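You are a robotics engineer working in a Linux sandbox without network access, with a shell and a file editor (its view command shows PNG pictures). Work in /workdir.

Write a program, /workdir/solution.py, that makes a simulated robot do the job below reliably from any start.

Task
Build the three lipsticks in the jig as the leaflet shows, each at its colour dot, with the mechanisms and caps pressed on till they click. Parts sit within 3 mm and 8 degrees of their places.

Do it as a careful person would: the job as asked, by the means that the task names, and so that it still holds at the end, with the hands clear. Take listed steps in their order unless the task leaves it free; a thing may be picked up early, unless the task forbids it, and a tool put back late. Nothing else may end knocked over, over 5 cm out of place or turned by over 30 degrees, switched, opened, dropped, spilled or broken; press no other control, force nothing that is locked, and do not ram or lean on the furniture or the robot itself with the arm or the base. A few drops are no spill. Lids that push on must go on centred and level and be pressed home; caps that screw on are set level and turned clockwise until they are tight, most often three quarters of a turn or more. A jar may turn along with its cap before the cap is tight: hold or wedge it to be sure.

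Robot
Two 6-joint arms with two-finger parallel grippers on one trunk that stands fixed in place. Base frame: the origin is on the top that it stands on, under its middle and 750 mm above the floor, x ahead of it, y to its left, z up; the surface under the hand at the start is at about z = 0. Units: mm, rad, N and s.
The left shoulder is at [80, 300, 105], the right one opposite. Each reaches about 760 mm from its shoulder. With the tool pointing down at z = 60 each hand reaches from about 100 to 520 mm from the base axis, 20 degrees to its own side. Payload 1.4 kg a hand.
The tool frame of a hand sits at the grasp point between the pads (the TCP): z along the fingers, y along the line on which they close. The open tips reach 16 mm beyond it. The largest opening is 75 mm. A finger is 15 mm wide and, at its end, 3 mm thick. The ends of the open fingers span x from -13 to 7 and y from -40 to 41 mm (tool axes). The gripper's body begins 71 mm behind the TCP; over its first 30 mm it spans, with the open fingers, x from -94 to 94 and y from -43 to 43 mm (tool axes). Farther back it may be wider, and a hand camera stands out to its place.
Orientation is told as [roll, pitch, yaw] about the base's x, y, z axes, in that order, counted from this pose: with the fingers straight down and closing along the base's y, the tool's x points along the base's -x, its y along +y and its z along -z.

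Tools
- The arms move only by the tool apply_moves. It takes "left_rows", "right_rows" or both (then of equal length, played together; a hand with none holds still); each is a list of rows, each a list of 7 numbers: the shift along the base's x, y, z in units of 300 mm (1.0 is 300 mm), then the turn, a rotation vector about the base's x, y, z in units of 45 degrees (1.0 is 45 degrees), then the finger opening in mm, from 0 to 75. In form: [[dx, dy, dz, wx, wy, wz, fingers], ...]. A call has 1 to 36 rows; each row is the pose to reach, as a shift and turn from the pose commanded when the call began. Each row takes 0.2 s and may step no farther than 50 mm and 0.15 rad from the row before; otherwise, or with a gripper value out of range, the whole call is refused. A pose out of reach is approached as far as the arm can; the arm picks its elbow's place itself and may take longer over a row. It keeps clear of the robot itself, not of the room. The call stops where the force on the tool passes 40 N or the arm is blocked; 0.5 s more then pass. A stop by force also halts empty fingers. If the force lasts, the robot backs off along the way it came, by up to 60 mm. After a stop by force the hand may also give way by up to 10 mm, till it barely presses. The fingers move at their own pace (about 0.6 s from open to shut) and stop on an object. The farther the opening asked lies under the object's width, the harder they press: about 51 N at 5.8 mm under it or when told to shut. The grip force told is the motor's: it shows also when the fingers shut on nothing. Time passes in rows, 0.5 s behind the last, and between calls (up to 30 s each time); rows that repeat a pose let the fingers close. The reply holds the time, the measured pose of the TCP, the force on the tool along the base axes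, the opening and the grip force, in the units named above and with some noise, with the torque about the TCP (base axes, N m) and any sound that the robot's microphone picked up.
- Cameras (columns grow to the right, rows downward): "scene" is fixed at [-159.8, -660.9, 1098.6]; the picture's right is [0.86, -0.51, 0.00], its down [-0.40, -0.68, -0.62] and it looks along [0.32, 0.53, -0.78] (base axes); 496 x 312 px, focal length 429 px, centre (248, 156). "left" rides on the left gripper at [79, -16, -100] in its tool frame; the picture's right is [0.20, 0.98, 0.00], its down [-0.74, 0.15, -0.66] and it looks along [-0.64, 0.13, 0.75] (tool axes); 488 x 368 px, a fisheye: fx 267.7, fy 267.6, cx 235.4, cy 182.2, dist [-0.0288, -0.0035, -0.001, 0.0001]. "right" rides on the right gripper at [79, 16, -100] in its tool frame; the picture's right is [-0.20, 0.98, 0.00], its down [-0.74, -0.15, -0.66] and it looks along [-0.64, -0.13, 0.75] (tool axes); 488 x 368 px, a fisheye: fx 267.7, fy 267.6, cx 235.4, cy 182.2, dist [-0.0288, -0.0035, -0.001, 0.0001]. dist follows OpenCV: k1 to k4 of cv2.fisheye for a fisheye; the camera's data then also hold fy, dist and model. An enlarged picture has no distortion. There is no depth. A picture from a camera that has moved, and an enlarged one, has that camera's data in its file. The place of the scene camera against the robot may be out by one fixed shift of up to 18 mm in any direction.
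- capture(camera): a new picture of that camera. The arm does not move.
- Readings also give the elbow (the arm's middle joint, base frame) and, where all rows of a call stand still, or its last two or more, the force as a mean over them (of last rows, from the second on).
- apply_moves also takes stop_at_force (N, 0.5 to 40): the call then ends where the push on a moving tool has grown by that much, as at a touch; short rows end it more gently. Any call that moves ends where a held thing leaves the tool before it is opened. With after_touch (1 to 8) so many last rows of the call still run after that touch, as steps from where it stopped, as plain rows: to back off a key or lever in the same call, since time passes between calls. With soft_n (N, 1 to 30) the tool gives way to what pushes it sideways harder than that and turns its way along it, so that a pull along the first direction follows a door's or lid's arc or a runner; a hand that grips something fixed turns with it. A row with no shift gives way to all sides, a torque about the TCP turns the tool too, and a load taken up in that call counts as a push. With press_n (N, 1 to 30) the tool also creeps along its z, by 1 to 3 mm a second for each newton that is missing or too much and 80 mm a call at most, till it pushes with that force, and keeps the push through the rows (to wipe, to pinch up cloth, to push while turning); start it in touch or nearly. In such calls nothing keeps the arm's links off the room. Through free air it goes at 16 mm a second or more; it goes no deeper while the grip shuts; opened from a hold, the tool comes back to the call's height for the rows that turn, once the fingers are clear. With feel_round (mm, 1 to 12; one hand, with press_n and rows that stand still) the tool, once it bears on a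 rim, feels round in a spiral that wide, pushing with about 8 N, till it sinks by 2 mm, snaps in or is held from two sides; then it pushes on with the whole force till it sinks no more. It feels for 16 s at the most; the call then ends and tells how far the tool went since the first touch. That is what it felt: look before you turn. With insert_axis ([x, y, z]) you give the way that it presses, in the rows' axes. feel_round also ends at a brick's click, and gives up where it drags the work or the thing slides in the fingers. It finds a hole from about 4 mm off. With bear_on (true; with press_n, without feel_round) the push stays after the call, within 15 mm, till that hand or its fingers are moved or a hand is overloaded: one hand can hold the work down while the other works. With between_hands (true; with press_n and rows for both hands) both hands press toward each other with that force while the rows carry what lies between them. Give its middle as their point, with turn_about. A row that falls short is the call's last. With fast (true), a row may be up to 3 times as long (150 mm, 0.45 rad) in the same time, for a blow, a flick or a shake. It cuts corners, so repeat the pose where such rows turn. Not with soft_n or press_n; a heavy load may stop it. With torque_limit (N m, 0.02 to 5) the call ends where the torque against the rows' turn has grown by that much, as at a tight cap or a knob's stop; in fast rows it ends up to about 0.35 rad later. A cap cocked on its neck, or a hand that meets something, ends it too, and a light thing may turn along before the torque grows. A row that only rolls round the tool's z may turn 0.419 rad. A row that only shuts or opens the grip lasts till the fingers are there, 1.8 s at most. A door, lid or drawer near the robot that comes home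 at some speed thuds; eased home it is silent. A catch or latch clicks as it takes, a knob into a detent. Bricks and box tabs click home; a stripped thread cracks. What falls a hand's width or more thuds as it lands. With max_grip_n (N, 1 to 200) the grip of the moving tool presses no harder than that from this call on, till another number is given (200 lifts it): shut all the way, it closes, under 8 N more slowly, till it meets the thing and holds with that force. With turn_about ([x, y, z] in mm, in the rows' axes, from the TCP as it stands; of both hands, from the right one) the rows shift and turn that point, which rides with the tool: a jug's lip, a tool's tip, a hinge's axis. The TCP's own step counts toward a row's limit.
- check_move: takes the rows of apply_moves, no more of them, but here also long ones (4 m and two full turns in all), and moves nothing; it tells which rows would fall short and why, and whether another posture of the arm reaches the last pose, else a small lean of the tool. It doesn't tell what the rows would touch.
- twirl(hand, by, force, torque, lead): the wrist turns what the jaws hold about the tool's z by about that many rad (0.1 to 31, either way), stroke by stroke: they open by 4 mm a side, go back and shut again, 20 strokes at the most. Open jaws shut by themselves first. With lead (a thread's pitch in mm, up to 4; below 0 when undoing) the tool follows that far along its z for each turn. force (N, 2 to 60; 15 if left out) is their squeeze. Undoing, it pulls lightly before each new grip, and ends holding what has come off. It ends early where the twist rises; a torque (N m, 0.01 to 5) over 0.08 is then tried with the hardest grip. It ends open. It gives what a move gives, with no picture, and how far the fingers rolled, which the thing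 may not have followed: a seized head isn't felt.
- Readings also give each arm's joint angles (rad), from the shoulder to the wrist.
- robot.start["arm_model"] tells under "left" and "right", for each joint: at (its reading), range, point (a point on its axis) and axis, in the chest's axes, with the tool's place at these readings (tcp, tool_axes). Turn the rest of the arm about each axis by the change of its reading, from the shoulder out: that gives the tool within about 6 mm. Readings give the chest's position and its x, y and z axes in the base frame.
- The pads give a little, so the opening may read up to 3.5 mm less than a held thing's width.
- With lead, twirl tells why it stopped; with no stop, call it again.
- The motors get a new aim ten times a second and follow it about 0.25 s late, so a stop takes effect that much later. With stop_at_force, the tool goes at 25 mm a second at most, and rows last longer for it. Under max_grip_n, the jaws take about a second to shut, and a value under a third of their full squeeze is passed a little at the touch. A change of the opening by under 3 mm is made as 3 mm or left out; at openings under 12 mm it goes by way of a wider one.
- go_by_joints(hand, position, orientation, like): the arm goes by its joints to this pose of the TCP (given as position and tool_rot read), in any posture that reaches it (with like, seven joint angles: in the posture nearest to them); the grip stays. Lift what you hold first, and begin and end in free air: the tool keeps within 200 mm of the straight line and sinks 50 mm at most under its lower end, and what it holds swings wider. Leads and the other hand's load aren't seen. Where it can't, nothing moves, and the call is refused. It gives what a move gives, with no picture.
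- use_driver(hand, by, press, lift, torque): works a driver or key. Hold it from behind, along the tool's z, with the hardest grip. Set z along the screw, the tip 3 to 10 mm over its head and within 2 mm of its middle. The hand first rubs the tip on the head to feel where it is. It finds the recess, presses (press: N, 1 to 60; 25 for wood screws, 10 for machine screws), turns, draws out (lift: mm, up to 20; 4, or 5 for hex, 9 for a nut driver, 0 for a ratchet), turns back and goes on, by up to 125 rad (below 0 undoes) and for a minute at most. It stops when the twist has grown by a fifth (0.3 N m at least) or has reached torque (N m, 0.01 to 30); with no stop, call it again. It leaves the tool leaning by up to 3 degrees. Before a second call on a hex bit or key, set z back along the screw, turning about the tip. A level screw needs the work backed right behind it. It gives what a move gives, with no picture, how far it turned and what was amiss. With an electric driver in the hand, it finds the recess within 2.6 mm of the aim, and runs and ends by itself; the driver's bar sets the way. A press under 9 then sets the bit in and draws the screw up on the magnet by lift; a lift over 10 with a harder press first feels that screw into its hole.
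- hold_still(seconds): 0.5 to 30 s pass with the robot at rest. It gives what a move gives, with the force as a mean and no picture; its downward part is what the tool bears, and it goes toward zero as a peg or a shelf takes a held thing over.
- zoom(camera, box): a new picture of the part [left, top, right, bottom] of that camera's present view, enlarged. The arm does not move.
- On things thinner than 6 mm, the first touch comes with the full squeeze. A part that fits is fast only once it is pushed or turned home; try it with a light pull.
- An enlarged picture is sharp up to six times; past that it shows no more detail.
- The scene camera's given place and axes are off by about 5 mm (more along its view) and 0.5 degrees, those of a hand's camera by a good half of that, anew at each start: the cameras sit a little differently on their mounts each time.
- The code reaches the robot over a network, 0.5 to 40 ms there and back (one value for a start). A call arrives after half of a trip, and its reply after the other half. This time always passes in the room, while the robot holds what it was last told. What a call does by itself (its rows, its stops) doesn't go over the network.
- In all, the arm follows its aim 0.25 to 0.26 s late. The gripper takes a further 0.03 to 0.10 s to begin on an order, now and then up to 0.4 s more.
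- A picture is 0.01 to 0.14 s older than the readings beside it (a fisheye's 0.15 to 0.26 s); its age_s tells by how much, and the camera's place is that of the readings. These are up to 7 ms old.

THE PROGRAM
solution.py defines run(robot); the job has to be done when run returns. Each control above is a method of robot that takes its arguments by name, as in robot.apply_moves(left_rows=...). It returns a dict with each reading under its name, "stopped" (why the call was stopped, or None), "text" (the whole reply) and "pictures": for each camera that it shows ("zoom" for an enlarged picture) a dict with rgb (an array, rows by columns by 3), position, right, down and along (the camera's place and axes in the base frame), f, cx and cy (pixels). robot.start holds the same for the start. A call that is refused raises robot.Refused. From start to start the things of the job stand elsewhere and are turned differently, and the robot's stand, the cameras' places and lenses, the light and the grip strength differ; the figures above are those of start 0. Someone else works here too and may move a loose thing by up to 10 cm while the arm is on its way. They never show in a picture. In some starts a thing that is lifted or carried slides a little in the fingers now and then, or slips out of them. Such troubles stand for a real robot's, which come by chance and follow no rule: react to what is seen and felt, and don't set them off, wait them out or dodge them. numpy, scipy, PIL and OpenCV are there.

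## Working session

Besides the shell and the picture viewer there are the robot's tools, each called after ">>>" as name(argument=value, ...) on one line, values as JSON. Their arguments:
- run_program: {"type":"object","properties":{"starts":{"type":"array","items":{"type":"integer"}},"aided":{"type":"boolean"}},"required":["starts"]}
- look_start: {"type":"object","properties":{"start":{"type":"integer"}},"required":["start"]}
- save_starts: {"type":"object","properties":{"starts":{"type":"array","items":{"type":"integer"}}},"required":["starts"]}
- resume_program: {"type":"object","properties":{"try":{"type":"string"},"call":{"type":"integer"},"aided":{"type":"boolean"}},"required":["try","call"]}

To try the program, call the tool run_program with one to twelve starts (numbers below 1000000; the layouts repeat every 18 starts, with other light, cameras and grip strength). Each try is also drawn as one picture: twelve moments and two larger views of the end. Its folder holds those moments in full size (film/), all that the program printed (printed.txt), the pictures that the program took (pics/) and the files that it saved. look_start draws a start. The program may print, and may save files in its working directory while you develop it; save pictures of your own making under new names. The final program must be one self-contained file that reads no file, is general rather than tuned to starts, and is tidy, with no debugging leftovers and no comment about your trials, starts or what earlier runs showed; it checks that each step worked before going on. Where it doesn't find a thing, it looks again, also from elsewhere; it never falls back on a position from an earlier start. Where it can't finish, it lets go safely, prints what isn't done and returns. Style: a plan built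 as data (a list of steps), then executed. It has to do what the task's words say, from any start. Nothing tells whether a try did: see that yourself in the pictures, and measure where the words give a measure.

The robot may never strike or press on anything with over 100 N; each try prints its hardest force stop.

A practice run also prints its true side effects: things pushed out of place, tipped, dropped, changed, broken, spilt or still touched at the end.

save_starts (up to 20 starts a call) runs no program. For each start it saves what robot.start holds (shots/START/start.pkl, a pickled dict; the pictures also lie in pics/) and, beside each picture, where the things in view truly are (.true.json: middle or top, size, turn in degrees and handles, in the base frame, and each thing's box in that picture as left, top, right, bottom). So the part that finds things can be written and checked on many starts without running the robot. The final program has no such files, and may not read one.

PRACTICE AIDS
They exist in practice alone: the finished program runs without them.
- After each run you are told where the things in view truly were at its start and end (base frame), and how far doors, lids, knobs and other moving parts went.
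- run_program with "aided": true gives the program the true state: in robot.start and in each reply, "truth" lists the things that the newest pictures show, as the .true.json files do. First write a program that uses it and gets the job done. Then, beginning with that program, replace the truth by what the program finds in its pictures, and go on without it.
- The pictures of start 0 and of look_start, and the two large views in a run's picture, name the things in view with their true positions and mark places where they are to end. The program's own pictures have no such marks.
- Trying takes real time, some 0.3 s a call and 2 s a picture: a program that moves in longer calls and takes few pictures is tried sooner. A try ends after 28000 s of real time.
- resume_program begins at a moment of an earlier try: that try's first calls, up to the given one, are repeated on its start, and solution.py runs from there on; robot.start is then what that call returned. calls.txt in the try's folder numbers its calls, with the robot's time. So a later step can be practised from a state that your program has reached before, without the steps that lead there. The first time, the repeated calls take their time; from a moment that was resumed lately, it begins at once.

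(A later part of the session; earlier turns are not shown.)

```bash
cd /workdir; ls runs | tail -30; ls runs/036_start110 | head -30; sed -n 1,90p runs/036_start110/log.txt | cut -c1-220
```

```text
029_start3
029_start4
029_start5
029_start6
030_start10
030_start11
030_start12
030_start13
030_start14
030_start15
030_start16
030_start43
030_start8
030_start9
031_start12
032_start13
032_start14
032_start17
033_start101
033_start102
033_start103
033_start104
034_start105
034_start108
035_start110
035_start111
035_start112
036_start110
036_start111
036_start114
calls.txt
ck00.pkl
ck01.pkl
ck02.pkl
ck03.pkl
ck04.pkl
ck05.pkl
ck06.pkl
ck07.pkl
ck08.pkl
ck09.pkl
ck10.pkl
ck11.pkl
ck12.pkl
ck13.pkl
ck14.pkl
ck15.pkl
ck16.pkl
ck17.pkl
film
film.png
log.txt
pics
printed.txt
solution.py
texts.txt
views.pkl
  #1 r x3 ask [ 0.15  0.   17.01] got [ 0.93  0.6  15.19] F [ 2.2 -0.1  0.3] w 75.0   
  #3 l x3 ask [-0.08 -0.   24.65] got [-1.38 -0.1  23.83] F [-1.3  0.6 -0.9] w 75.0   
  #12 l x15 ask [-33.93 -19.65 -25.77] got [-34.77 -20.88 -19.71] F [-1.3  0.6 -0.5] w 75.0   
  #14 l x15 ask [-36.19 -16.44  17.37] got [-37.75 -18.12   9.53] F [-1.7  0.5 -0.1] w 75.0   
  #24 r x9 ask [  9.39 -14.76   1.74] got [ 10.3  -14.39   2.73] F [1.  2.2 1.2] w 75.0   
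  #26 r x9 ask [16.21 -5.45 -1.28] got [15.6  -4.65 -0.89] F [-1.1 -0.5 -0.5] w 75.0   
    v13 find_leaflet Leaflet sup 0.69 n 185 px/mm 0.8 moved [  7.67 -43.11  -3.47] [ 0.17 -2.35  4.05] sd [0.4  0.42 0.34]
    v13 find_leaflet Leaflet sup 0.54 n 167 px/mm 0.7 moved [-21.43  12.59   1.86] [-0.19 -0.11  6.61] sd [1.41 0.31 1.04]
    v13 find_leaflet Leaflet sup 0.40 n 153 px/mm 0.7 moved [-26.06 -28.59   1.95] [ 0.04 -0.14  6.88] sd [2.79 0.35 2.01]
  #55 r x2 ask [-10.59  15.13 -13.26] got [-11.07  14.92 -12.63] F [0.1 0.  0. ] w 75.0   
  #58 r x2 ask [ -8.76 -11.47  13.04] got [ -7.84 -11.39  12.21] F [0.  1.2 0.4] w 75.0   
  #67 l x2 ask [-4.74 10.31 18.48] got [-6.46  9.85 19.28] F [-0.1 -0.3 -0.4] w 75.0   
holes {'teal': np.int64(2), 'black': np.int64(1), 'red': np.int64(0)} leaflet [ 492.99 -193.54   -3.47]
PARTS red bullet [ 171. -111.   -2.] 0.74; mechanism [ 390. -346.    6.] 0.70; collar [ 312. -244.    5.] 0.69; collar [ 329. -356.    5.] 0.69; purple bullet [ 339. -105.   -1.] 0.69; teal cap [317. 167.   4.] 0.68; tea
STEP 0 Step(kind='base', colour='red', dot='red') at call 78
  PICK red base [198. 147.   2.] left tilt 5 swing -2 cost 0.1 call 79
  #81 l x3 ask [ -0.62  -2.27 -54.11] got [  0.99  -0.61 -55.36] F [ 0.6  0.2 -0.6] w 42.1   
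  #83 l x5 ask [  0.05  -6.32 -29.97] got [  1.62  -8.2  -27.96] F [-0.5  0.1 -0.3] w 42.1 {'stop_at_force': 15}  
    v30 grip base sup 0.84 n 237 px/mm 9.2 moved [-0.16 -0.3   1.88] [0.46 0.2  0.  ] sd [0.06 0.05 0.09]
  #85 l x4 ask [ -1.54   1.61 -20.68] got [ -1.51   1.16 -21.31] F [ 1.4 -0.3 -0.6] w 42.1 {'stop_at_force': 15}  
    v31 grip base sup 0.80 n 237 px/mm 9.1 moved [-0.08 -0.2  -0.07] [ 0.18  0.01 -0.  ] sd [0.07 0.06 0.08]
  #87 l x3 ask [0. 0. 0.] got [-0.29  0.4  -0.61] F [ 0.1 -0.1  0.1] w 23.0   
  #88 l x2 ask [ 0.26  0.09 15.06] got [-0.05  0.96 13.34] F [-0.2  0.3 -0.6] w 23.0   
    v32 measure_load base sup 0.38 n 190 px/mm 8.8 moved [ 2.71 -2.43 -2.63] [-1.39 -1.17  0.01] sd [0.08 0.06 0.13]
    v32 measure_load base sup 0.79 n 185 px/mm 9.0 moved [ 0.99 -1.22  0.51] [-0.29 -0.39  0.  ] sd [0.06 0.05 0.07]
  SETBACK the red base is still not in its place call 89
    v33 measure_load base sup 0.79 n 185 px/mm 9.1 moved [-0.02  0.06  0.08] [ 0.16 -0.15 -0.  ] sd [0.05 0.04 0.07]
    v33 measure_load base sup 0.79 n 185 px/mm 9.1 moved [-0.02  0.06  0.08] [ 0.16 -0.15 -0.  ] sd [0.05 0.04 0.07]
    v34 sight_jig Jig sup 0.94 n 281 px/mm 1.8 moved [ 2.12 -2.32 -0.09] [0.05 0.44 0.54] sd [0.07 0.09 0.14]
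  #96 l x2 ask [ 5.02 -3.38 -7.97] got [ 3.76 -3.25 -4.63] F [-1.1  0.9 -0.3] w 23.0   
  #97 l x2 ask [ 0.67 -0.11 -9.38] got [ 1.91 -1.8  -8.59] F [ 0.2 -0.4  0.6] w 23.0   
    v35 measure_load base sup 0.73 n 185 px/mm 7.1 moved [ 0.05 -0.04 -0.09] [ 0.13 -0.12 -0.  ] sd [0.06 0.05 0.08]
    v35 measure_load base sup 0.73 n 185 px/mm 7.1 moved [ 0.05 -0.04 -0.09] [ 0.13 -0.12 -0.  ] sd [0.06 0.05 0.08]
    v35 fit_stack Jig sup 0.86 n 69 px/mm 5.8 moved [2.12 0.54 0.48] [-0.    0.04  0.23] sd [0.05 0.05 0.09]
  #99 l x2 ask [ 0.65  1.36 -5.77] got [-0.22  1.49 -7.28] F [ 2.1 -2.3  0.1] w 23.0   
    v36 measure_load base sup 0.75 n 185 px/mm 7.8 moved [-0.01  0.1   0.12] [ 0.18 -0.2  -0.  ] sd [0.06 0.05 0.07]
    v36 measure_load base sup 0.75 n 185 px/mm 7.8 moved [-0.01  0.1   0.12] [ 0.18 -0.2  -0.  ] sd [0.06 0.05 0.07]
    v36 fit_stack Jig sup 0.85 n 54 px/mm 6.4 moved [ 0.44  0.41 -0.79] [-0.13  0.1   0.26] sd [0.1  0.04 0.14]
  #101 l x2 ask [ 0.22  0.23 17.04] got [ 0.62 -0.78 14.97] F [-1.8  1.3 -1.2] w 23.0   
  #102 l x2 ask [ 1.15  2.02 -2.98] got [ 2.28  2.06 -1.57] F [ 0.1 -0.2 -0.1] w 23.0   
  #103 l x2 ask [-0.81 -0.05 -7.39] got [-0.4   0.6  -7.98] F [ 0.5 -0.6 -0.2] w 23.0   
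    v37 measure_load base sup 0.75 n 186 px/mm 7.3 moved [ 0.02 -0.04 -0.05] [ 0.06 -0.08 -0.  ] sd [0.06 0.05 0.08]
    v37 measure_load base sup 0.75 n 186 px/mm 7.3 moved [ 0.02 -0.04 -0.05] [ 0.06 -0.08 -0.  ] sd [0.06 0.05 0.08]
    v37 fit_stack Jig sup 0.89 n 58 px/mm 6.0 moved [-0.57 -0.45  1.28] [-0.03 -0.07 -0.19] sd [0.06 0.05 0.13]
  #105 l x2 ask [-0.86 -0.63 -5.61] got [ 0.34 -1.57 -2.92] F [ 0.4  0.9 -0.2] w 23.0   
    v38 measure_load base sup 0.74 n 185 px/mm 7.4 moved [-0.01 -0.04 -0.06] [ 0.05 -0.05 -0.  ] sd [0.06 0.05 0.07]
    v38 measure_load base sup 0.74 n 185 px/mm 7.4 moved [-0.01 -0.04 -0.06] [ 0.05 -0.05 -0.  ] sd [0.06 0.05 0.07]
    v38 fit_stack Jig sup 0.91 n 53 px/mm 6.1 moved [-0.5  -0.13 -0.33] [-0.01 -0.   -0.12] sd [0.09 0.05 0.14]
  #107 l x2 ask [-1.26  0.28 -2.99] got [-1.64  1.24 -4.28] F [ 0.1 -1.   0.6] w 23.0   
    v39 measure_load base sup 0.76 n 185 px/mm 7.9 moved [-0.05 -0.    0.06] [ 0.04 -0.05  0.  ] sd [0.06 0.05 0.07]
    v39 measure_load base sup 0.76 n 186 px/mm 7.8 moved [-0.05 -0.01  0.05] [ 0.04 -0.05 -0.  ] sd [0.06 0.05 0.07]
    v39 fit_stack Jig sup 0.91 n 50 px/mm 6.5 moved [-0.77 -0.49  0.1 ] [ 0.05  0.02 -0.14] sd [0.1  0.04 0.14]
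  #109 l x5 ask [-0.58 -0.46 -9.02] got [-0.67 -0.73 -8.6 ] F [-1.6  2.3 -0.7] w 23.0   
  #110 l x3 ask [-0.08 -0.06 -5.65] got [ 0.24  0.03 -3.09] F [0.1 0.3 0.4] w 23.0   
  #111 l x2 ask [-0.04 -0.02 -2.55] got [ 0.03 -0.17 -2.6 ] F [ 0.3 -0.9  0.5] w 23.0   
  #112 l x3 ask [0. 0. 0.] got [-0.29  0.91 -1.09] F [ 0.  -0.1  1.1] w 42.1   
  #113 l x5 ask [ 0.57  0.53 45.07] got [-1.01  0.46 40.02] F [-0.1  0.   0.3] w 42.1   
    v40 fit_stack Jig sup 0.93 n 51 px/mm 8.1 moved [ 0.26 -0.14  0.  ] [0.  0.1 0. ] sd [0.1  0.05 0.15]
    v40 find_on_stack base sup 0.86 n 201 px/mm 9.0 moved [ 0.19  0.39 -0.15] [ 0.2  -0.61 -0.02] sd [0.11 0.11 0.13]
STEP 1 Step(kind='base', colour='black', dot='black') at call 114
  PICK black base [211.  93.   1.] left tilt 10 swing 4 cost 0.1 call 116
  #118 l x3 ask [ -2.47   0.26 -53.28] got [ -1.05  -0.34 -52.26] F [ 0.2 -0.6  0.7] w 42.1   
  #120 l x5 ask [  0.52  -5.25 -32.57] got [  0.65  -3.38 -33.71] F [ 0.7 -0.3  0.7] w 42.1 {'stop_at_force': 15}  
    v42 grip base sup 0.75 n 237 px/mm 9.1 moved [0.02 0.26 1.94] [-0.07  0.01 -0.  ] sd [0.1  0.08 0.1 ]
  #122 l x3 ask [  0.13  -1.49 -17.44] got [  0.11  -1.52 -17.42] F [ 0.1 -0.5  0.4] w 42.1 {'stop_at_force': 15}  
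    v43 grip base sup 0.74 n 236 px/mm 9.1 moved [-0.92  0.22  0.57] [ 0.4   0.16 -0.  ] sd [0.08 0.06 0.08]
  #124 l x3 ask [0. 0. 0.] got [ 0.21 -0.3  -0.6 ] F [ 0.4  0.6 -0.2] w 23.0   
  #125 l x2 ask [ 0.26  0.12 15.06] got [-0.2   0.23 11.85] F [ 0.   0.  -0.3] w 23.0   
    v44 measure_load base sup 0.58 n 190 px/mm 9.1 moved [ 0.06 -0.3   1.12] [-1.89 -2.04 -0.01] sd [0.06 0.06 0.08]
    v44 measure_load base sup 0.75 n 188 px/mm 9.0 moved [ 0.27 -0.39  0.27] [ 0.01 -0.09 -0.  ] sd [0.06 0.05 0.07]
  SETBACK the black base is still not in its place call 126
    v45 measure_load base sup 0.76 n 189 px/mm 9.1 moved [ 0.01 -0.08 -0.14] [ 0.08 -0.06 -0.  ] sd [0.05 0.06 0.07]
    v45 measure_load base sup 0.76 n 189 px/mm 9.1 moved [ 0.01 -0.08 -0.14] [ 0.08 -0.06 -0.  ] sd [0.05 0.06 0.07]
    v46 sight_jig Jig sup 0.82 n 476 px/mm 2.3 moved [ 3.13 -2.35  0.37] [-0.32  0.16  0.56] sd [0.06 0.04 0.11]
  #133 l x2 ask [ 2.76 -2.49 -7.27] got [ 2.44 -2.52 -4.25] F [ 0.8 -1.3  0.9] w 23.0   
  #134 l x2 ask [ 0.12 -0.04 -9.08] got [-0.08  0.63 -9.79] F [ 0.3 -1.2  0.4] w 23.0   
    v47 measure_load base sup 0.72 n 189 px/mm 7.3 moved [-0.02  0.    0.03] [ 0.03 -0.04  0.  ] sd [0.05 0.06 0.07]
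    v47 measure_load base sup 0.72 n 189 px/mm 7.3 moved [-0.02  0.    0.03] [ 0.03 -0.04  0.  ] sd [0.05 0.06 0.07]
    v47 fit_stack Jig sup 0.82 n 70 px/mm 6.9 moved [ 0.69  0.24 -0.5 ] [0.23 0.19 0.18] sd [0.04 0.07 0.09]
  #136 l x2 ask [ 0.66 -0.36 -5.89] got [ 0.75 -0.26 -3.7 ] F [-0.9  0.  -0.4] w 23.0   
    v48 measure_load base sup 0.71 n 189 px/mm 7.4 moved [-0.02  0.    0.  ] [ 0.03 -0.03 -0.  ] sd [0.06 0.06 0.07]
    v48 measure_load base sup 0.71 n 189 px/mm 7.4 moved [-0.02  0.    0.  ] [ 0.03 -0.03 -0.  ] sd [0.06 0.06 0.07]
    v48 fit_stack Jig sup 0.85 n 67 px/mm 7.2 moved [0.62 0.14 0.35] [ 0.13  0.14 -0.04] sd [0.04 0.06 0.09]
  #138 l x2 ask [ 0.66 -0.13 -3.25] got [ 1.63  0.06 -3.18] F [-0.4  0.2  0. ] w 23.0   
    v49 measure_load base sup 0.71 n 189 px/mm 7.6 moved [-0.06 -0.01  0.01] [-0.03  0.02  0.  ] sd [0.05 0.06 0.07]
    v49 measure_load base sup 0.71 n 189 px/mm 7.6 moved [-0.06 -0.01  0.01] [-0.03  0.02  0.  ] sd [0.05 0.06 0.07]
    v49 fit_stack Jig sup 0.86 n 65 px/mm 7.5 moved [-0.02  0.12  0.2 ] [ 0.04  0.05 -0.  ] sd [0.04 0.06 0.09]
  #140 l x5 ask [-0.49  0.13 -9.01] got [-0.5 -0.3 -7.5] F [ 0.3  0.2 -0.1] w 23.0   
  #141 l x4 ask [-0.11 -0.11 -8.25] got [-0.29 -0.19 -8.3 ] F [-0.3 -0.4  2.2] w 23.0   
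  #142 l x3 ask [0. 0. 0.] got [-0.2  0.4 -0.2] F [-0.5  0.1  0.3] w 42.1   
```

```bash
cd /workdir; grep -H "find_on_stack" runs/0{29,30,32,35,36}_*/log.txt | grep -i weight | cut -c1-200 | head -80; cat dev/tail_go.py; cat dev/tail_rec.py
```

```text
runs/032_start13/log.txt:    v67 find_on_stack weight sup 0.90 n 34 px/mm 8.9 moved [-0.51  0.26 -1.42] [-0.16 -0.12  0.  ] sd [0.34 0.2  0.63]
runs/032_start13/log.txt:    v79 find_on_stack weight sup 0.68 n 34 px/mm 8.9 moved [-0.31  0.36 -1.65] [-0.04 -0.    0.  ] sd [0.38 0.16 0.64]
runs/032_start13/log.txt:    v88 find_on_stack weight sup 0.79 n 38 px/mm 9.1 moved [ 0.26 -0.31 -0.14] [ 0.01 -0.08 -0.  ] sd [0.37 0.09 0.58]
runs/032_start14/log.txt:    v68 find_on_stack weight sup 0.84 n 34 px/mm 8.9 moved [-0.98  0.37 -1.  ] [-0.38 -0.08 -0.  ] sd [0.22 0.37 0.64]
runs/032_start14/log.txt:    v78 find_on_stack weight sup 0.73 n 39 px/mm 9.2 moved [ 0.59 -0.85 -0.13] [-0.09 -0.09 -0.  ] sd [0.25 0.27 0.6 ]
runs/032_start14/log.txt:    v87 find_on_stack weight sup 0.72 n 35 px/mm 9.3 moved [-0.55  0.38 -0.52] [-0.21 -0.07 -0.  ] sd [0.28 0.33 0.63]
runs/032_start17/log.txt:    v82 find_on_stack weight sup 0.72 n 33 px/mm 9.4 moved [-0.72 -0.29  2.23] [-0.12  0.27 -0.  ] sd [0.31 0.26 0.65]
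runs/032_start17/log.txt:    v91 find_on_stack weight sup 0.83 n 37 px/mm 9.3 moved [-0.6  -0.17 -1.15] [-0.23  0.06 -0.  ] sd [0.29 0.24 0.64]
runs/032_start17/log.txt:    v100 find_on_stack weight sup 0.87 n 40 px/mm 9.2 moved [-0.44  0.99  0.04] [-0.24 -0.11 -0.  ] sd [0.31 0.18 0.59]
runs/035_start110/log.txt:    v114 find_on_stack weight sup 0.76 n 41 px/mm 9.0 moved [-0.3   0.43  1.  ] [0.26 0.09 0.  ] sd [0.28 0.24 0.56]
runs/035_start110/log.txt:    v182 find_on_stack weight sup 0.85 n 43 px/mm 9.2 moved [0.23 1.14 0.01] [-0.08 -0.32  0.  ] sd [0.21 0.18 0.47]
runs/035_start111/log.txt:    v91 find_on_stack weight sup 0.58 n 30 px/mm 8.6 moved [-0.42 -0.77 -1.24] [ 0.24  0.06 -0.  ] sd [0.4  0.26 0.61]
runs/035_start111/log.txt:    v152 find_on_stack weight sup 0.58 n 39 px/mm 9.2 moved [ 0.94 -0.29  0.31] [ 0.19  0.08 -0.  ] sd [0.26 0.3  0.59]
runs/035_start112/log.txt:    v73 find_on_stack weight sup 0.85 n 40 px/mm 9.3 moved [-0.62  0.89  0.11] [-0.2  -0.12 -0.  ] sd [0.26 0.22 0.57]
runs/035_start112/log.txt:    v87 find_on_stack weight sup 0.70 n 38 px/mm 9.3 moved [-0.82  0.38 -0.93] [-0.14 -0.03 -0.  ] sd [0.29 0.24 0.63]
runs/035_start112/log.txt:    v102 find_on_stack weight sup 0.76 n 39 px/mm 8.9 moved [0.26 0.3  0.47] [-0.24 -0.04 -0.  ] sd [0.33 0.18 0.56]
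runs/036_start110/log.txt:    v77 find_on_stack weight sup 0.36 n 41 px/mm 9.1 moved [-0.55  0.35  1.47] [-0.09  0.11 -0.  ] sd [0.34 0.28 0.69]
runs/036_start110/log.txt:    v79 find_on_stack weight sup 0.34 n 44 px/mm 9.3 moved [ 0.52 -1.    0.46] [ 0.09  0.13 -0.  ] sd [0.33 0.28 0.81]
runs/036_start110/log.txt:    v115 find_on_stack weight sup 0.83 n 104 px/mm 10.0 moved [ 0.11 -0.71 17.5 ] [-1.17 -1.49 -0.02] sd [0.11 0.1  0.2 ]
runs/036_start110/log.txt:    v117 find_on_stack weight sup 0.85 n 103 px/mm 10.0 moved [ 0.09 -0.76 17.56] [-1.21 -1.49  0.01] sd [0.11 0.1  0.21]
runs/036_start110/log.txt:    v239 find_on_stack weight sup 0.20 n 81 px/mm 9.4 moved [ 0.77 -1.37 13.74] [ 0.65 -0.35  0.  ] sd [0.21 0.19 0.39]
runs/036_start110/log.txt:    v241 find_on_stack weight sup 0.19 n 84 px/mm 9.8 moved [ 1.23 -1.19 12.77] [ 0.61  0.17 -0.  ] sd [0.22 0.18 0.47]
runs/036_start111/log.txt:    v76 find_on_stack weight sup 0.59 n 30 px/mm 8.7 moved [-0.46 -0.55  1.3 ] [ 0.2   0.33 -0.  ] sd [0.39 0.25 0.6 ]
runs/036_start111/log.txt:    v91 find_on_stack weight sup 0.72 n 37 px/mm 9.1 moved [0.63 0.38 0.68] [-0.08 -0.45 -0.  ] sd [0.29 0.26 0.58]
runs/036_start111/log.txt:    v100 find_on_stack weight sup 0.55 n 38 px/mm 9.1 moved [-0.36  0.66  0.72] [-0.16  0.15 -0.  ] sd [0.34 0.28 0.64]
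runs/036_start114/log.txt:    v76 find_on_stack weight sup 0.70 n 39 px/mm 9.2 moved [-0.44 -0.61  2.55] [-0.4  0.3 -0. ] sd [0.32 0.27 0.6 ]
runs/036_start114/log.txt:    v128 find_on_stack weight sup 0.68 n 35 px/mm 9.1 moved [-0.3  -0.04 -1.08] [ 0.04  0.05 -0.  ] sd [0.32 0.27 0.62]
_STEP = [None]
def _find_checkpoint(robot):
    import glob
    here = np.r_[robot.start['left_position'], robot.start['right_position']]
    for name, k, call in RESUME:
        text = open(f'/workdir/runs/{name}/texts.txt').read()
        places = [[eval(x) for x in _re.findall(side + r'_position: (\[.*\])', block)] for block in _re.split(r'^#(?=\d+ )', text, flags=_re.M)[1:] if int(block.split()[0]) <= call for side in ('left', 'right')]
        last = [p for p in places if p][-2:]
        if np.abs(np.r_[last[0][0], last[1][0]] - here).max() < 3: return name, k
    raise RuntimeError('no checkpoint')
def run(robot):
    robot, dead = _Spy(robot), set()
    try:
        if RESUME:
            name, first = _find_checkpoint(robot)
            room = _restore(robot, f'/workdir/runs/{name}/ck{first:02d}.pkl')
        else:
            room, first = Room([Arm(robot, side) for side in ('left', 'right')]), 0
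            _TAG[0] = 'prepare'
            prepare(room)
            log('holes', room.holes, 'leaflet', room.leaflet and room.leaflet.p)
            log('PARTS', *[f'{p} {p.pose.p.round()} {p.support:.2f};' for p in room.loose])
        for k, step in list(enumerate(PLAN))[first:LAST]:
            _checkpoint(room, k)
            _TAG[0] = f'{k} {step.kind}'
            log(f'STEP {k} {step} at call {_N[0]}')
            _STEP[0] = k
            if step.dot in dead: continue
            try: Effort(room, step).perform()
            except Setback as e:
                print('GAVE UP', e); dead.add(step.dot); free_hands(room)
        for arm in room.arms: room.park(arm)
    except Setback as e:
        print('GAVE UP', e)
    except Exception:
        _tb.print_exc()
    finally:
        _save()
# ---- development only: recording
import pickle, time as _time, re as _re, os as _os, traceback as _tb
np.set_printoptions(suppress=True, precision=2, linewidth=200)
_VIEWS, _TAG, _LAST, _N = [], [''], {}, [0]
def log(*a, **k): print(*a, file=open('log.txt', 'a'))
class _Spy:
    def __init__(s, robot): s.r, s.start, s.Refused = robot, robot.start, robot.Refused
    def __getattr__(s, name):
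        def call(**kw):
            _N[0] += 1
            out = getattr(s.r, name)(**kw); _LAST[name] = out
            if out.get('truth'): _LAST['truth'] = out['truth']
            if name != 'zoom': open('texts.txt', 'a').write(f'#{_N[0]} {name} {[(k, v) for k, v in kw.items() if "rows" not in k]}\n{out["text"]}\n')
            return out
        return call
_look = Arm.look
def _rec_look(self, points):
    pic = _look(self, points)
    r = _LAST['zoom']; d = r['pictures']['zoom']
    pic.index = len(_VIEWS)
    pic.rgb = d['rgb']
    _VIEWS.append(dict(side=self.side, f=d['f'], cx=d['cx'], cy=d['cy'], png=cv2.imencode('.png', d['rgb'])[1], cam=(pic.camera.p, pic.camera.R), call=_N[0],
                       tool=(pic.tool.p, pic.tool.R), q=pic.joints, width=float(self.reading('width')), truth=r.get('truth'), tag=_TAG[0], fits=[]))
    return pic
Arm.look = _rec_look
def _name(shape): return next((k for k, v in SHAPES.items() if v is shape), type(shape).__name__)
_fit = Picture.fit
def _rec_fit(self, bodies, prior, others=(), changes=None, step=1.5):
    import sys
    f = _fit(self, bodies, prior, others, changes, step)
    who = sys._getframe(1).f_code.co_name
    if who in ('fit_resting', '<genexpr>', '<listcomp>'): who = sys._getframe(2).f_code.co_name
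    if who not in ('recognise', 'update', 'find_jig', 'measure_mount') and hasattr(self, 'index'):
        move = f.pose @ bodies[0].pose.inverse()
        pack = lambda bs: [(_name(s), p.p.copy(), p.R.copy()) for s, p in bs]
        _VIEWS[self.index]['fits'].append(dict(who=who, before=pack(bodies), after=pack([Body(s, move @ p) for s, p in bodies]), others=pack(others), prior=prior, support=f.support, cov=f.covariance))
        c = bodies[0].pose.change_to(f.pose)
        log(f'    v{self.index} {who} {_name(bodies[0].shape)} sup {f.support:.2f} n {f.count} px/mm {self.scale(f.pose.p):.1f} moved', c[:3], c[3:] / DEG, 'sd', np.sqrt(np.diag(f.covariance))[:3])
    return f
Picture.fit = _rec_fit
_send = Arm.send
def _rec_send(self, changes, **options):
    before = self.pose
    r = _send(self, changes, **options)
    c = before.change_to(self.pose)
    extra = ' '.join(l for l in r['text'].splitlines() if _re.search('sound|heard|click|thud|felt|slid|slip|left the', l, _re.I))
    if np.linalg.norm(changes[-1][:3]) < 60 or r['stopped'] or extra:
        log(f'  #{_N[0]} {self.side[0]} x{len(changes)} ask', changes[-1][:3], 'got', c[:3], 'F', self.reading('wrist_force'), 'w', self.reading('width'), options or '', r['stopped'] or '', extra[:200])
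    return r
Arm.send = _rec_send
_pick = pick
def pick(room, g):
    t = g.stance @ g.hold
    log(f'  PICK {g.part} {g.part.pose.p.round()} {g.arm.side} tilt {np.degrees(np.arctan2(g.hold.R[0, 2], -g.hold.R[2, 2])):.0f} swing {np.degrees(wrap(np.arctan2(-t.R[0, 1], t.R[1, 1]) - g.arm.chain.polar(t.p)[1])):.0f} cost {g.cost:.1f} call {_N[0]}')
    return _pick(room, g)
_SAID = set()
def _rec_init(self, *a):
    Exception.__init__(self, *a)
    log('  SETBACK', *a, 'call', _N[0])
    if 'still not' not in a[0] and 'between the fingers' not in a[0] and (_TAG[0], a[0]) not in _SAID: _SAID.add((_TAG[0], a[0])); print(f'[{_TAG[0]}]', *a)
Setback.__init__ = _rec_init
def _save(**more):
    pickle.dump(dict(views=_VIEWS, **more), open('views.pkl', 'wb'))
class _Dump(pickle.Pickler):
    def persistent_id(s, o):
        if isinstance(o, _Spy): return 'robot'
        if isinstance(o, type) and o.__name__ in globals() and globals()[o.__name__] is o and o.__module__ == Pose.__module__: return 'class ' + o.__name__
class _Load(pickle.Unpickler):
    def persistent_load(s, k): return s.robot if k == 'robot' else globals()[k[6:]]
def _checkpoint(room, k):
    replies = [(a.reply, a.lens) for a in room.arms]
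    for a in room.arms: a.reply, a.lens = None, dict(a.lens, rgb=np.zeros(a.lens['rgb'].shape[:2] + (0,)))
    _Dump(open(f'ck{k:02d}.pkl', 'wb')).dump((room, _N[0]))
    for a, (r, l) in zip(room.arms, replies): a.reply, a.lens = r, l
def _restore(robot, path):
    u = _Load(open(path, 'rb')); u.robot = robot
    room, _N[0] = u.load()
    for a in room.arms: a.reply = robot.start
    return room
```

```bash
cd /workdir; awk '/^STEP 3 /,/^STEP 4 /' runs/036_start110/log.txt | head -60 | cut -c1-200; ls runs/030_start10; grep -h "weight" runs/0{29,30}_*/log.txt | grep -v "measure_load\|grip\|PICK\|STEP\|PARTS" | cut -c1-140 | head -70
```

```text
STEP 3 Step(kind='weight', colour='', dot='red') at call 210
  #211 l x4 ask [ 0.64  0.93 50.95] got [-0.91  0.22 50.31] F [-1.8  2.9 -1.2] w 42.1   
  PICK weight [ 271. -365.    2.] right tilt 10 swing -3 cost 0.1 call 214
  #216 r x3 ask [  1.33   1.2  -54.22] got [  1.89   2.98 -55.86] F [0.5 0.4 0.9] w 36.1   
  #218 r x6 ask [ -1.03  -0.66 -47.34] got [  1.2   -0.85 -44.62] F [-0.4  0.3  0.4] w 36.1 {'stop_at_force': 15}  
  #219 r x2 ask [-1.21  0.24 -2.45] got [-1.44  1.11 -2.81] F [0.1 0.9 1. ] w 36.1 {'stop_at_force': 15}  
    v70 grip weight sup 0.86 n 130 px/mm 12.2 moved [ 1.05 -0.24  0.12] [-0.16 -0.32 -0.  ] sd [0.1  0.06 0.12]
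  #221 r x3 ask [  0.65  -1.03 -11.54] got [  0.56  -0.78 -11.  ] F [-0.1  0.1  0.6] w 36.1 {'stop_at_force': 15}  
    v71 grip weight sup 0.88 n 130 px/mm 12.9 moved [-0.66 -0.18  0.57] [-0.09 -0.11  0.  ] sd [0.1  0.06 0.11]
  #223 r x3 ask [0. 0. 0.] got [-0.69  0.1  -0.31] F [0.2 0.3 0.4] w 16.6   
  #224 r x2 ask [ 0.24  0.03 15.14] got [-0.58  0.06 12.77] F [-0.2  0.4 -1.5] w 16.6   
    v72 measure_load weight sup 0.89 n 80 px/mm 12.9 moved [ 0.66 -0.4   0.42] [ 0.04 -0.33 -0.  ] sd [0.11 0.07 0.12]
    v72 measure_load weight sup 0.88 n 81 px/mm 12.9 moved [ 0.65 -0.4   0.43] [ 0.04 -0.33 -0.  ] sd [0.11 0.07 0.12]
  SETBACK the weight is still not in its place call 225
  #229 r x3 ask [ -0.59   2.75 -56.36] got [  0.34   2.4  -55.27] F [-0.5 -2.2  0.5] w 16.6   
    v73 measure_load weight sup 0.88 n 79 px/mm 12.9 moved [ 0.12 -0.11 -0.01] [0.04 0.13 0.  ] sd [0.1  0.08 0.12]
    v73 measure_load weight sup 0.88 n 80 px/mm 12.9 moved [ 0.13 -0.12 -0.01] [-0.01  0.13  0.  ] sd [0.1  0.09 0.12]
    v74 sight_jig Jig sup 0.70 n 604 px/mm 2.5 moved [-1.55  0.72  0.28] [-0.29  0.34  0.23] sd [0.1  0.05 0.21]
  #232 r x2 ask [ -1.99   0.89 -11.15] got [ -1.73  -0.05 -12.76] F [-0.5 -0.3  0.3] w 16.6   
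  #233 r x2 ask [-0.13  0.56 -4.46] got [ 0.64  0.97 -4.08] F [ 0.2 -0.3 -0.4] w 16.6   
    v75 measure_load weight sup 0.80 n 79 px/mm 9.4 moved [-0.14 -0.29  0.33] [-0.13  0.27 -0.  ] sd [0.1  0.08 0.13]
    v75 measure_load weight sup 0.80 n 80 px/mm 9.4 moved [-0.12 -0.29  0.32] [-0.13  0.25 -0.  ] sd [0.1  0.09 0.13]
    v75 fit_stack base sup 0.73 n 140 px/mm 7.9 moved [0.34 0.66 0.77] [-0.13 -0.12  0.  ] sd [0.08 0.07 0.13]
  #235 r x2 ask [-0.3   0.51 -5.81] got [-0.2  -0.28 -9.16] F [0.1 0.3 0.2] w 16.6   
    v76 measure_load weight sup 0.83 n 80 px/mm 10.5 moved [ 0.25  0.04 -0.29] [ 0.11  0.06 -0.  ] sd [0.1  0.08 0.13]
    v76 measure_load weight sup 0.83 n 80 px/mm 10.5 moved [ 0.25  0.05 -0.3 ] [ 0.12  0.06 -0.  ] sd [0.1  0.08 0.13]
    v76 fit_stack base sup 0.76 n 93 px/mm 9.2 moved [ 0.13 -0.09  0.26] [-0.1  -0.09  0.  ] sd [0.1  0.09 0.18]
  #237 r x3 ask [ 0.49  0.59 -5.73] got [ 0.02  2.07 -3.28] F [-0.2  0.7 -0.4] w 16.6   
  #238 r x2 ask [-0.03  0.02 -2.44] got [ 0.32  0.39 -1.2 ] F [ 0.3 -0.7  1.3] w 16.6   
  #239 r x2 ask [-0.03  0.01 -2.21] got [ 0.02 -0.5  -1.49] F [ 0.9 -0.2  0.1] w 16.3   
  #240 r x2 ask [ 0.02 -0.01  1.88] got [-0.  -0.1  0.1] F [0.4 0.  0.1] w 16.3   
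  #241 r x3 ask [0. 0. 0.] got [ 0.2   0.31 -0.01] F [-0.9 -0.6 -0.6] w 36.3   
  #242 r x5 ask [ 0.52 -0.35 45.12] got [-0.63  0.54 38.97] F [2.3 1.9 1.1] w 36.3   
    v77 fit_stack base sup 0.79 n 206 px/mm 8.9 moved [ 0.71 -0.35  0.77] [ 0.05 -0.06  0.  ] sd [0.08 0.07 0.13]
    v77 find_on_stack weight sup 0.36 n 41 px/mm 9.1 moved [-0.55  0.35  1.47] [-0.09  0.11 -0.  ] sd [0.34 0.28 0.69]
  SETBACK the weight is still not in its place call 243
  #244 r x4 ask [ 0.43 -0.42 43.18] got [-0.36 -1.05 47.18] F [-0.2 -1.1 -1.9] w 36.3   
  #246 r x3 ask [ 2.54 -1.23 -3.75] got [ 1.09 -0.35 -2.81] F [-0.7 -0.6 -0.5] w 36.3   
  #247 r x2 ask [  1.38  -0.44 -29.76] got [  2.83  -0.54 -32.56] F [-0.1  0.9 -0.2] w 36.3   
    v78 sight_jig Jig sup 0.75 n 619 px/mm 2.5 moved [ 0.44 -0.03  0.47] [-0.09  0.27 -0.12] sd [0.09 0.04 0.22]
    v79 fit_stack base sup 0.85 n 208 px/mm 9.2 moved [-0.1  -0.19  0.54] [-0.09 -0.13  0.  ] sd [0.07 0.07 0.13]
    v79 find_on_stack weight sup 0.34 n 44 px/mm 9.3 moved [ 0.52 -1.    0.46] [ 0.09  0.13 -0.  ] sd [0.33 0.28 0.81]
  SETBACK the weight is still not in its place call 249
  #250 r x4 ask [ 0.3  -0.31 31.35] got [ 1.28 -1.3  33.83] F [-1.2 -1.  -0.3] w 36.3   
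  #253 r x5 ask [-21.42 -32.31  -1.49] got [-21.9  -32.45  -0.95] F [0.5 0.  0.6] w 36.3   
  #274 r x2 ask [-10.59  16.03 -12.16] got [ -9.46  16.14 -11.53] F [-1.  -0.7 -0.4] w 36.3   
  #277 r x2 ask [ -7.76 -10.97  14.64] got [ -8.43 -10.25  14.94] F [-0.7  0.   0.5] w 36.3   
  #288 l x3 ask [-20.44  15.51  35.88] got [-21.38  14.49  35.29] F [ 0.   0.3 -0.3] w 42.1   
  #305 r x3 ask [27.37  8.87  3.14] got [26.69  8.9   2.8 ] F [-0.6 -0.7  0.2] w 36.3   
  #314 r x2 ask [ -1.52  10.98 -19.22] got [ -2.08  10.25 -19.47] F [ 0.6 -0.6  1.1] w 36.3   
  #325 r x2 ask [20.49  2.17 -1.8 ] got [21.79  1.31 -1.75] F [-1.5  0.6 -1.1] w 36.3   
  #328 r x2 ask [-11.36  -5.67  17.34] got [-11.9   -5.67  19.4 ] F [ 0.8 -0.6  0.2] w 36.3   
  #342 l x4 ask [-12.86 -40.04 -38.47] got [-10.43 -40.92 -40.3 ] F [-0.2  0.1  0.7] w 42.1   
  #345 l x4 ask [-17.44  27.61  38.98] got [-16.35  26.28  37.75] F [ 0.4 -1.1 -0.1] w 42.1   
  PICK weight [ 262. -308.    3.] right tilt 5 swing 13 cost 0.1 call 346
  #348 r x3 ask [  0.89  -1.22 -55.99] got [  1.66   0.09 -55.58] F [ 0.2 -0.7  0.2] w 36.3   
  #350 r x6 ask [ -1.04  -2.2  -49.08] got [ -1.2   -4.27 -48.37] F [ 0.4  0.6 -0.1] w 36.3 {'stop_at_force': 15}  
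    v108 grip weight sup 0.82 n 130 px/mm 12.1 moved [0.75 0.09 0.12] [-0.09 -0.17  0.  ] sd [0.11 0.03 0.13]
  #352 r x3 ask [  1.33   2.17 -12.36] got [  2.42   1.34 -13.46] F [-0.6 -0.3  0.7] w 36.3 {'stop_at_force': 15}  
  #353 r x2 ask [-0.6   0.61  1.23] got [-0.3   1.29 -0.13] F [0.  1.  0.3] w 36.3 {'stop_at_force': 15}  
calls.txt
ck00.pkl
ck01.pkl
ck02.pkl
ck03.pkl
ck04.pkl
ck05.pkl
ck06.pkl
ck07.pkl
ck08.pkl
ck09.pkl
ck10.pkl
ck11.pkl
ck12.pkl
ck13.pkl
ck14.pkl
ck15.pkl
ck16.pkl
ck17.pkl
film
film.png
log.txt
pics
printed.txt
solution.py
texts.txt
views.pkl
    v58 pick weight sup 0.78 n 130 px/mm 11.8 moved [ 0.43 -0.38  0.13] [-0.19  0.11 -0.  ] sd [0.13 0.06 0.14]
    v59 pick weight sup 0.82 n 130 px/mm 12.5 moved [0.28 0.02 0.12] [-0.13  0.01 -0.  ] sd [0.12 0.05 0.12]
    v72 check_top weight sup 0.74 n 35 px/mm 9.3 moved [-0.35  0.   -1.25] [-0.05  0.02 -0.  ] sd [0.27 0.32 0.63]
    v74 pick weight sup 0.69 n 130 px/mm 11.8 moved [ 1.11  0.79 -0.02] [-0.16 -0.07 -0.  ] sd [0.15 0.04 0.15]
    v75 pick weight sup 0.77 n 130 px/mm 12.6 moved [-0.38  0.75  0.07] [-0.18 -0.11  0.  ] sd [0.13 0.03 0.12]
    v82 check_top weight sup 0.76 n 39 px/mm 9.1 moved [-0.24  1.09  0.23] [ 0.2  -0.37  0.  ] sd [0.27 0.24 0.54]
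    v84 pick weight sup 0.77 n 130 px/mm 11.8 moved [0.98 0.52 0.06] [-0.29 -0.05 -0.  ] sd [0.13 0.04 0.14]
    v85 pick weight sup 0.77 n 130 px/mm 12.6 moved [-0.32  0.55  0.22] [-0.19 -0.15  0.  ] sd [0.13 0.04 0.13]
    v92 check_top weight sup 0.64 n 39 px/mm 8.9 moved [ 0.34 -0.36  0.19] [ 0.   -0.12  0.  ] sd [0.34 0.21 0.61]
    v58 pick weight sup 0.93 n 130 px/mm 11.6 moved [ 0.41 -0.99  0.54] [-0.19 -0.25 -0.  ] sd [0.05 0.12 0.12]
    v59 pick weight sup 0.92 n 128 px/mm 12.3 moved [1.03 0.18 0.05] [-0.24 -0.25  0.  ] sd [0.05 0.11 0.11]
    v65 check_top weight sup 0.63 n 38 px/mm 9.1 moved [ 0.13 -0.46  1.12] [-0.26  0.23  0.  ] sd [0.38 0.08 0.57]
    v67 pick weight sup 0.86 n 130 px/mm 11.6 moved [-0.13 -0.26  0.3 ] [-0.14 -0.15 -0.  ] sd [0.05 0.12 0.13]
    v68 pick weight sup 0.89 n 128 px/mm 12.3 moved [ 0.32 -0.2  -0.07] [-0.22 -0.1  -0.  ] sd [0.05 0.12 0.11]
    v74 check_top weight sup 0.70 n 36 px/mm 9.1 moved [ 0.3  -0.05  0.23] [-0.01 -0.28  0.  ] sd [0.39 0.1  0.58]
    v76 pick weight sup 0.81 n 130 px/mm 11.6 moved [ 0.78  0.06 -0.49] [-0.26 -0.22  0.  ] sd [0.05 0.13 0.13]
    v77 pick weight sup 0.85 n 131 px/mm 12.3 moved [0.61 0.19 0.3 ] [-0.18 -0.19  0.  ] sd [0.05 0.12 0.12]
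    v86 check_top weight sup 0.70 n 36 px/mm 9.0 moved [0.54 1.01 0.13] [-0.28 -0.21  0.  ] sd [0.39 0.15 0.6 ]
    v76 pick weight sup 0.88 n 131 px/mm 11.4 moved [ 0.33 -0.52  0.56] [-0.45 -0.24 -0.  ] sd [0.11 0.05 0.13]
    v77 pick weight sup 0.88 n 130 px/mm 12.2 moved [0.11 0.76 0.47] [-0.39 -0.16  0.  ] sd [0.1  0.05 0.12]
    v84 check_top weight sup 0.91 n 37 px/mm 9.3 moved [-0.1  -0.56 -1.07] [ 0.08 -0.05  0.  ] sd [0.29 0.22 0.61]
    v86 pick weight sup 0.92 n 130 px/mm 11.3 moved [ 0.45  0.77 -0.12] [-0.2  -0.42 -0.  ] sd [0.11 0.03 0.13]
    v87 pick weight sup 0.91 n 130 px/mm 12.2 moved [-0.25  0.37  0.13] [-0.22 -0.27 -0.  ] sd [0.11 0.03 0.11]
    v96 check_top weight sup 0.81 n 38 px/mm 9.3 moved [-0.71  0.1  -0.93] [-0.11  0.07 -0.  ] sd [0.27 0.22 0.59]
    v98 pick weight sup 0.85 n 130 px/mm 11.4 moved [ 0.67 -0.11 -0.37] [-0.57 -0.15  0.  ] sd [0.12 0.04 0.14]
    v99 pick weight sup 0.87 n 130 px/mm 12.1 moved [ 0.11  1.09 -0.08] [-0.38 -0.26  0.  ] sd [0.11 0.03 0.12]
    v105 check_top weight sup 0.91 n 40 px/mm 9.2 moved [ 0.27  0.25 -0.05] [-0.03 -0.18  0.  ] sd [0.3  0.16 0.55]
    v58 pick weight sup 0.87 n 130 px/mm 11.8 moved [0.53 0.93 0.4 ] [-0.24 -0.31 -0.  ] sd [0.11 0.06 0.12]
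    v59 pick weight sup 0.92 n 130 px/mm 12.5 moved [0.26 0.02 0.1 ] [-0.26 -0.36  0.  ] sd [0.11 0.06 0.11]
    v66 check_top weight sup 0.84 n 35 px/mm 9.1 moved [-0.95  0.38 -0.8 ] [-0.09  0.02 -0.  ] sd [0.31 0.27 0.6 ]
    v68 pick weight sup 0.81 n 130 px/mm 11.8 moved [0.17 0.93 0.26] [-0.12 -0.22 -0.  ] sd [0.12 0.03 0.13]
    v69 pick weight sup 0.83 n 130 px/mm 12.5 moved [-0.05  0.11  0.42] [-0.25 -0.28 -0.  ] sd [0.11 0.03 0.12]
    v76 check_top weight sup 0.86 n 39 px/mm 9.3 moved [-0.49  0.43 -0.34] [-0.06 -0.04 -0.  ] sd [0.25 0.22 0.56]
    v78 pick weight sup 0.87 n 130 px/mm 11.9 moved [-0.15 -0.08  1.73] [-0.16 -0.51  0.  ] sd [0.1  0.03 0.12]
    v79 pick weight sup 0.87 n 130 px/mm 12.4 moved [ 0.15 -0.04 -0.04] [-0.24 -0.29  0.  ] sd [0.11 0.03 0.12]
    v89 check_top weight sup 0.87 n 38 px/mm 9.1 moved [ 0.1  -0.79 -0.84] [ 0.05 -0.13  0.  ] sd [0.32 0.18 0.6 ]
    v63 pick weight sup 0.90 n 130 px/mm 11.9 moved [-0.24 -0.66 -0.24] [ 0.05 -0.32 -0.  ] sd [0.08 0.1  0.12]
    v64 pick weight sup 0.92 n 122 px/mm 12.5 moved [0.13 0.11 0.07] [ 0.11 -0.2   0.  ] sd [0.08 0.1  0.1 ]
    v73 check_top weight sup 0.66 n 33 px/mm 8.7 moved [-0.53 -0.94  0.68] [ 0.34  0.26 -0.  ] sd [0.39 0.24 0.58]
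    v75 pick weight sup 0.88 n 129 px/mm 12.2 moved [ 0.92 -1.13  0.11] [-0.01 -0.12 -0.  ] sd [0.13 0.06 0.12]
    v76 pick weight sup 0.92 n 123 px/mm 12.6 moved [ 0.19 -0.16  0.15] [-0.06 -0.1   0.  ] sd [0.12 0.05 0.1 ]
    v84 check_top weight sup 0.55 n 30 px/mm 9.0 moved [ 0.72 -0.49 -1.59] [ 0.02  0.1  -0.  ] sd [0.29 0.36 0.61]
    v86 pick weight sup 0.85 n 130 px/mm 12.0 moved [-0.05  0.65  0.09] [-0.12  0.   -0.  ] sd [0.12 0.04 0.12]
    v87 pick weight sup 0.90 n 130 px/mm 12.6 moved [-0.12 -0.3  -0.07] [-0.09 -0.05  0.  ] sd [0.11 0.03 0.11]
    v93 check_top weight sup 0.73 n 36 px/mm 9.2 moved [ 0.85 -0.88  0.17] [-0.04  0.12 -0.  ] sd [0.26 0.31 0.6 ]
    v60 pick weight sup 0.88 n 130 px/mm 11.8 moved [ 1.28 -0.88  0.93] [-0.32 -0.12 -0.  ] sd [0.1  0.06 0.13]
    v61 pick weight sup 0.90 n 130 px/mm 12.6 moved [-0.   -0.41  0.43] [-0.21 -0.01  0.  ] sd [0.09 0.06 0.11]
    v67 check_top weight sup 0.85 n 41 px/mm 9.3 moved [ 0.32 -0.91  0.59] [-0.1 -0.  -0. ] sd [0.25 0.22 0.56]
    v69 pick weight sup 0.90 n 130 px/mm 11.9 moved [ 0.56  0.99 -0.84] [-0.02 -0.35 -0.  ] sd [0.1  0.03 0.13]
    v70 pick weight sup 0.89 n 130 px/mm 12.6 moved [-0.04 -0.05 -0.01] [-0.09 -0.14  0.  ] sd [0.11 0.03 0.12]
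    v77 check_top weight sup 0.81 n 40 px/mm 9.2 moved [ 0.52 -0.14 -0.79] [-0.09  0.04 -0.  ] sd [0.23 0.2  0.53]
    v79 pick weight sup 0.90 n 130 px/mm 12.0 moved [1.06 0.29 1.01] [-0.33 -0.23 -0.  ] sd [0.09 0.06 0.12]
    v80 pick weight sup 0.90 n 130 px/mm 12.6 moved [0.04 0.92 0.07] [-0.2  -0.12  0.  ] sd [0.09 0.06 0.11]
    v86 check_top weight sup 0.86 n 40 px/mm 9.2 moved [-0.58  1.02 -0.27] [-0.17 -0.1   0.  ] sd [0.29 0.19 0.58]
    v62 pick weight sup 0.80 n 130 px/mm 12.2 moved [ 0.61  0.11 -0.39] [-0.49 -0.1  -0.  ] sd [0.12 0.03 0.12]
    v63 pick weight sup 0.85 n 130 px/mm 13.0 moved [ 0.04 -0.17  0.4 ] [-0.57 -0.18  0.  ] sd [0.12 0.03 0.11]
    v69 check_top weight sup 0.61 n 39 px/mm 9.1 moved [-0.38 -0.08  1.98] [-0.21  0.33 -0.  ] sd [0.3  0.27 0.59]
    v71 pick weight sup 0.82 n 130 px/mm 12.3 moved [0.58 0.89 0.45] [-0.74 -0.01 -0.  ] sd [0.12 0.05 0.13]
    v72 pick weight sup 0.86 n 130 px/mm 13.0 moved [-0.5  -0.21  0.1 ] [-0.72  0.03  0.  ] sd [0.11 0.05 0.11]
    v83 check_top weight sup 0.59 n 35 px/mm 9.0 moved [-0.76  0.57 -0.9 ] [-0.08  0.06 -0.  ] sd [0.3  0.28 0.61]
    v85 pick weight sup 0.86 n 130 px/mm 12.3 moved [ 0.66 -0.03 -0.14] [-0.81  0.12 -0.  ] sd [0.1  0.08 0.12]
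    v86 pick weight sup 0.86 n 130 px/mm 13.1 moved [0.36 0.82 0.18] [-0.93  0.24  0.  ] sd [0.09 0.08 0.11]
    v92 check_top weight sup 0.67 n 38 px/mm 8.9 moved [-0.35  0.15  1.43] [-0.17  0.1  -0.  ] sd [0.35 0.23 0.61]
    v63 pick weight sup 0.74 n 130 px/mm 11.6 moved [ 1.46 -0.15 -0.73] [ 0.02 -0.03 -0.  ] sd [0.14 0.08 0.15]
    v64 pick weight sup 0.78 n 130 px/mm 12.3 moved [-0.3  -0.46  0.52] [-0.03 -0.05  0.  ] sd [0.12 0.07 0.12]
    v70 check_top weight sup 0.56 n 38 px/mm 9.1 moved [-0.68  0.78 -0.01] [-0.34  0.02 -0.  ] sd [0.31 0.28 0.61]
    v72 pick weight sup 0.72 n 131 px/mm 11.8 moved [ 1.94 -0.58 -0.66] [ 0.02 -0.09  0.  ] sd [0.15 0.04 0.14]
    v73 pick weight sup 0.72 n 131 px/mm 12.5 moved [-0.79 -0.29  0.78] [ 0.19 -0.12 -0.  ] sd [0.15 0.04 0.13]
    v82 check_top weight sup 0.47 n 33 px/mm 9.0 moved [-0.53 -0.08 -1.48] [-0.04 -0.03 -0.  ] sd [0.33 0.28 0.64]
    v84 pick weight sup 0.68 n 130 px/mm 11.7 moved [ 1.01  0.61 -0.29] [-0.06 -0.1   0.  ] sd [0.16 0.04 0.15]
```

```bash
cd /workdir; grep -H "check_top weight\|find_on_stack weight" runs/0*/log.txt | awk '{print $6, $1, $2, $13,$14,$15,$16}' | sort -n | head -16; grep -H "check_top weight\|find_on_stack weight" runs/0*/log.txt | wc -l; cat dev/show.py; grep -n "weight" runs/036_start110/printed.txt | head
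```

```text
0.19 runs/036_start110/log.txt: v241 1.23 -1.19 12.77] [
0.20 runs/036_start110/log.txt: v239 0.77 -1.37 13.74] [
0.33 runs/030_start9/log.txt: v94 0.09 -0.05 3.5 ]
0.34 runs/036_start110/log.txt: v79 0.52 -1. 0.46] [
0.36 runs/036_start110/log.txt: v77 0.35 1.47] [-0.09 0.11
0.47 runs/029_start6/log.txt: v82 -0.08 -1.48] [-0.04 -0.03
0.55 runs/029_start3/log.txt: v84 0.72 -0.49 -1.59] [
0.55 runs/036_start111/log.txt: v100 0.66 0.72] [-0.16 0.15
0.56 runs/029_start6/log.txt: v70 0.78 -0.01] [-0.34 0.02
0.57 runs/023_start1/log.txt: v78 -0.88 0.87] [-0.09 0.42
0.58 runs/035_start111/log.txt: v152 0.94 -0.29 0.31] [
0.58 runs/035_start111/log.txt: v91 -0.77 -1.24] [ 0.24
0.59 runs/029_start5/log.txt: v83 0.57 -0.9 ] [-0.08
0.59 runs/036_start111/log.txt: v76 -0.55 1.3 ] [
0.61 runs/029_start5/log.txt: v69 -0.08 1.98] [-0.21 0.33
0.63 runs/029_start1/log.txt: v65 0.13 -0.46 1.12] [-0.26
96
"""show.py run v1 v2 ... : recorded views with their fits drawn"""
from ds import *
def shape(n): return SHAPES.get(n) or {'Jig':JIG,'Leaflet':LEAFLET}[n]
def bodies(L): return [Body(shape(n),Pose(p,R)) for n,p,R in L]
def render(D,i,plain=False):
    v=D['views'][i];p=pic(v);im=p.rgb.copy()
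    for f,c in zip([] if plain else v.get('fits',[]),[(255,255,0),(0,255,255),(255,0,255)]*9):
        for u in p.project(p.outline(bodies(f['after']),bodies(f['others']))[:,:3]): cv2.circle(im,tuple(int(x) for x in u),1,c,-1)
    return label(im,f"v{i} {v['tag']} "+' '.join('%.2f'%f['support'] for f in v.get('fits',[])))
def folder(r): return glob.glob(f'/workdir/runs/{r}*')[0]
if __name__=='__main__':
    D=load(folder(sys.argv[1]));ids=[]
    for a in sys.argv[2:]:
        ids+=list(range(int(a.split(':')[0]),int(a.split(':')[1])+1)) if ':' in a else [int(a)]
    n=len(ids);sheet([render(D,i) for i in ids],min(n,3 if n<7 else 4),scale=1.0 if n<4 else 0.8 if n<7 else 0.65)
2:[3 weight] the weight does not go home
3:[3 weight] the weight is not under the fingers
4:[3 weight] neither arm can get at the weight
5:GAVE UP neither arm can get at the weight
6:[4 weight] neither arm can get at the weight
7:GAVE UP neither arm can get at the weight
8:[5 weight] neither arm can get at the weight
9:GAVE UP neither arm can get at the weight
```

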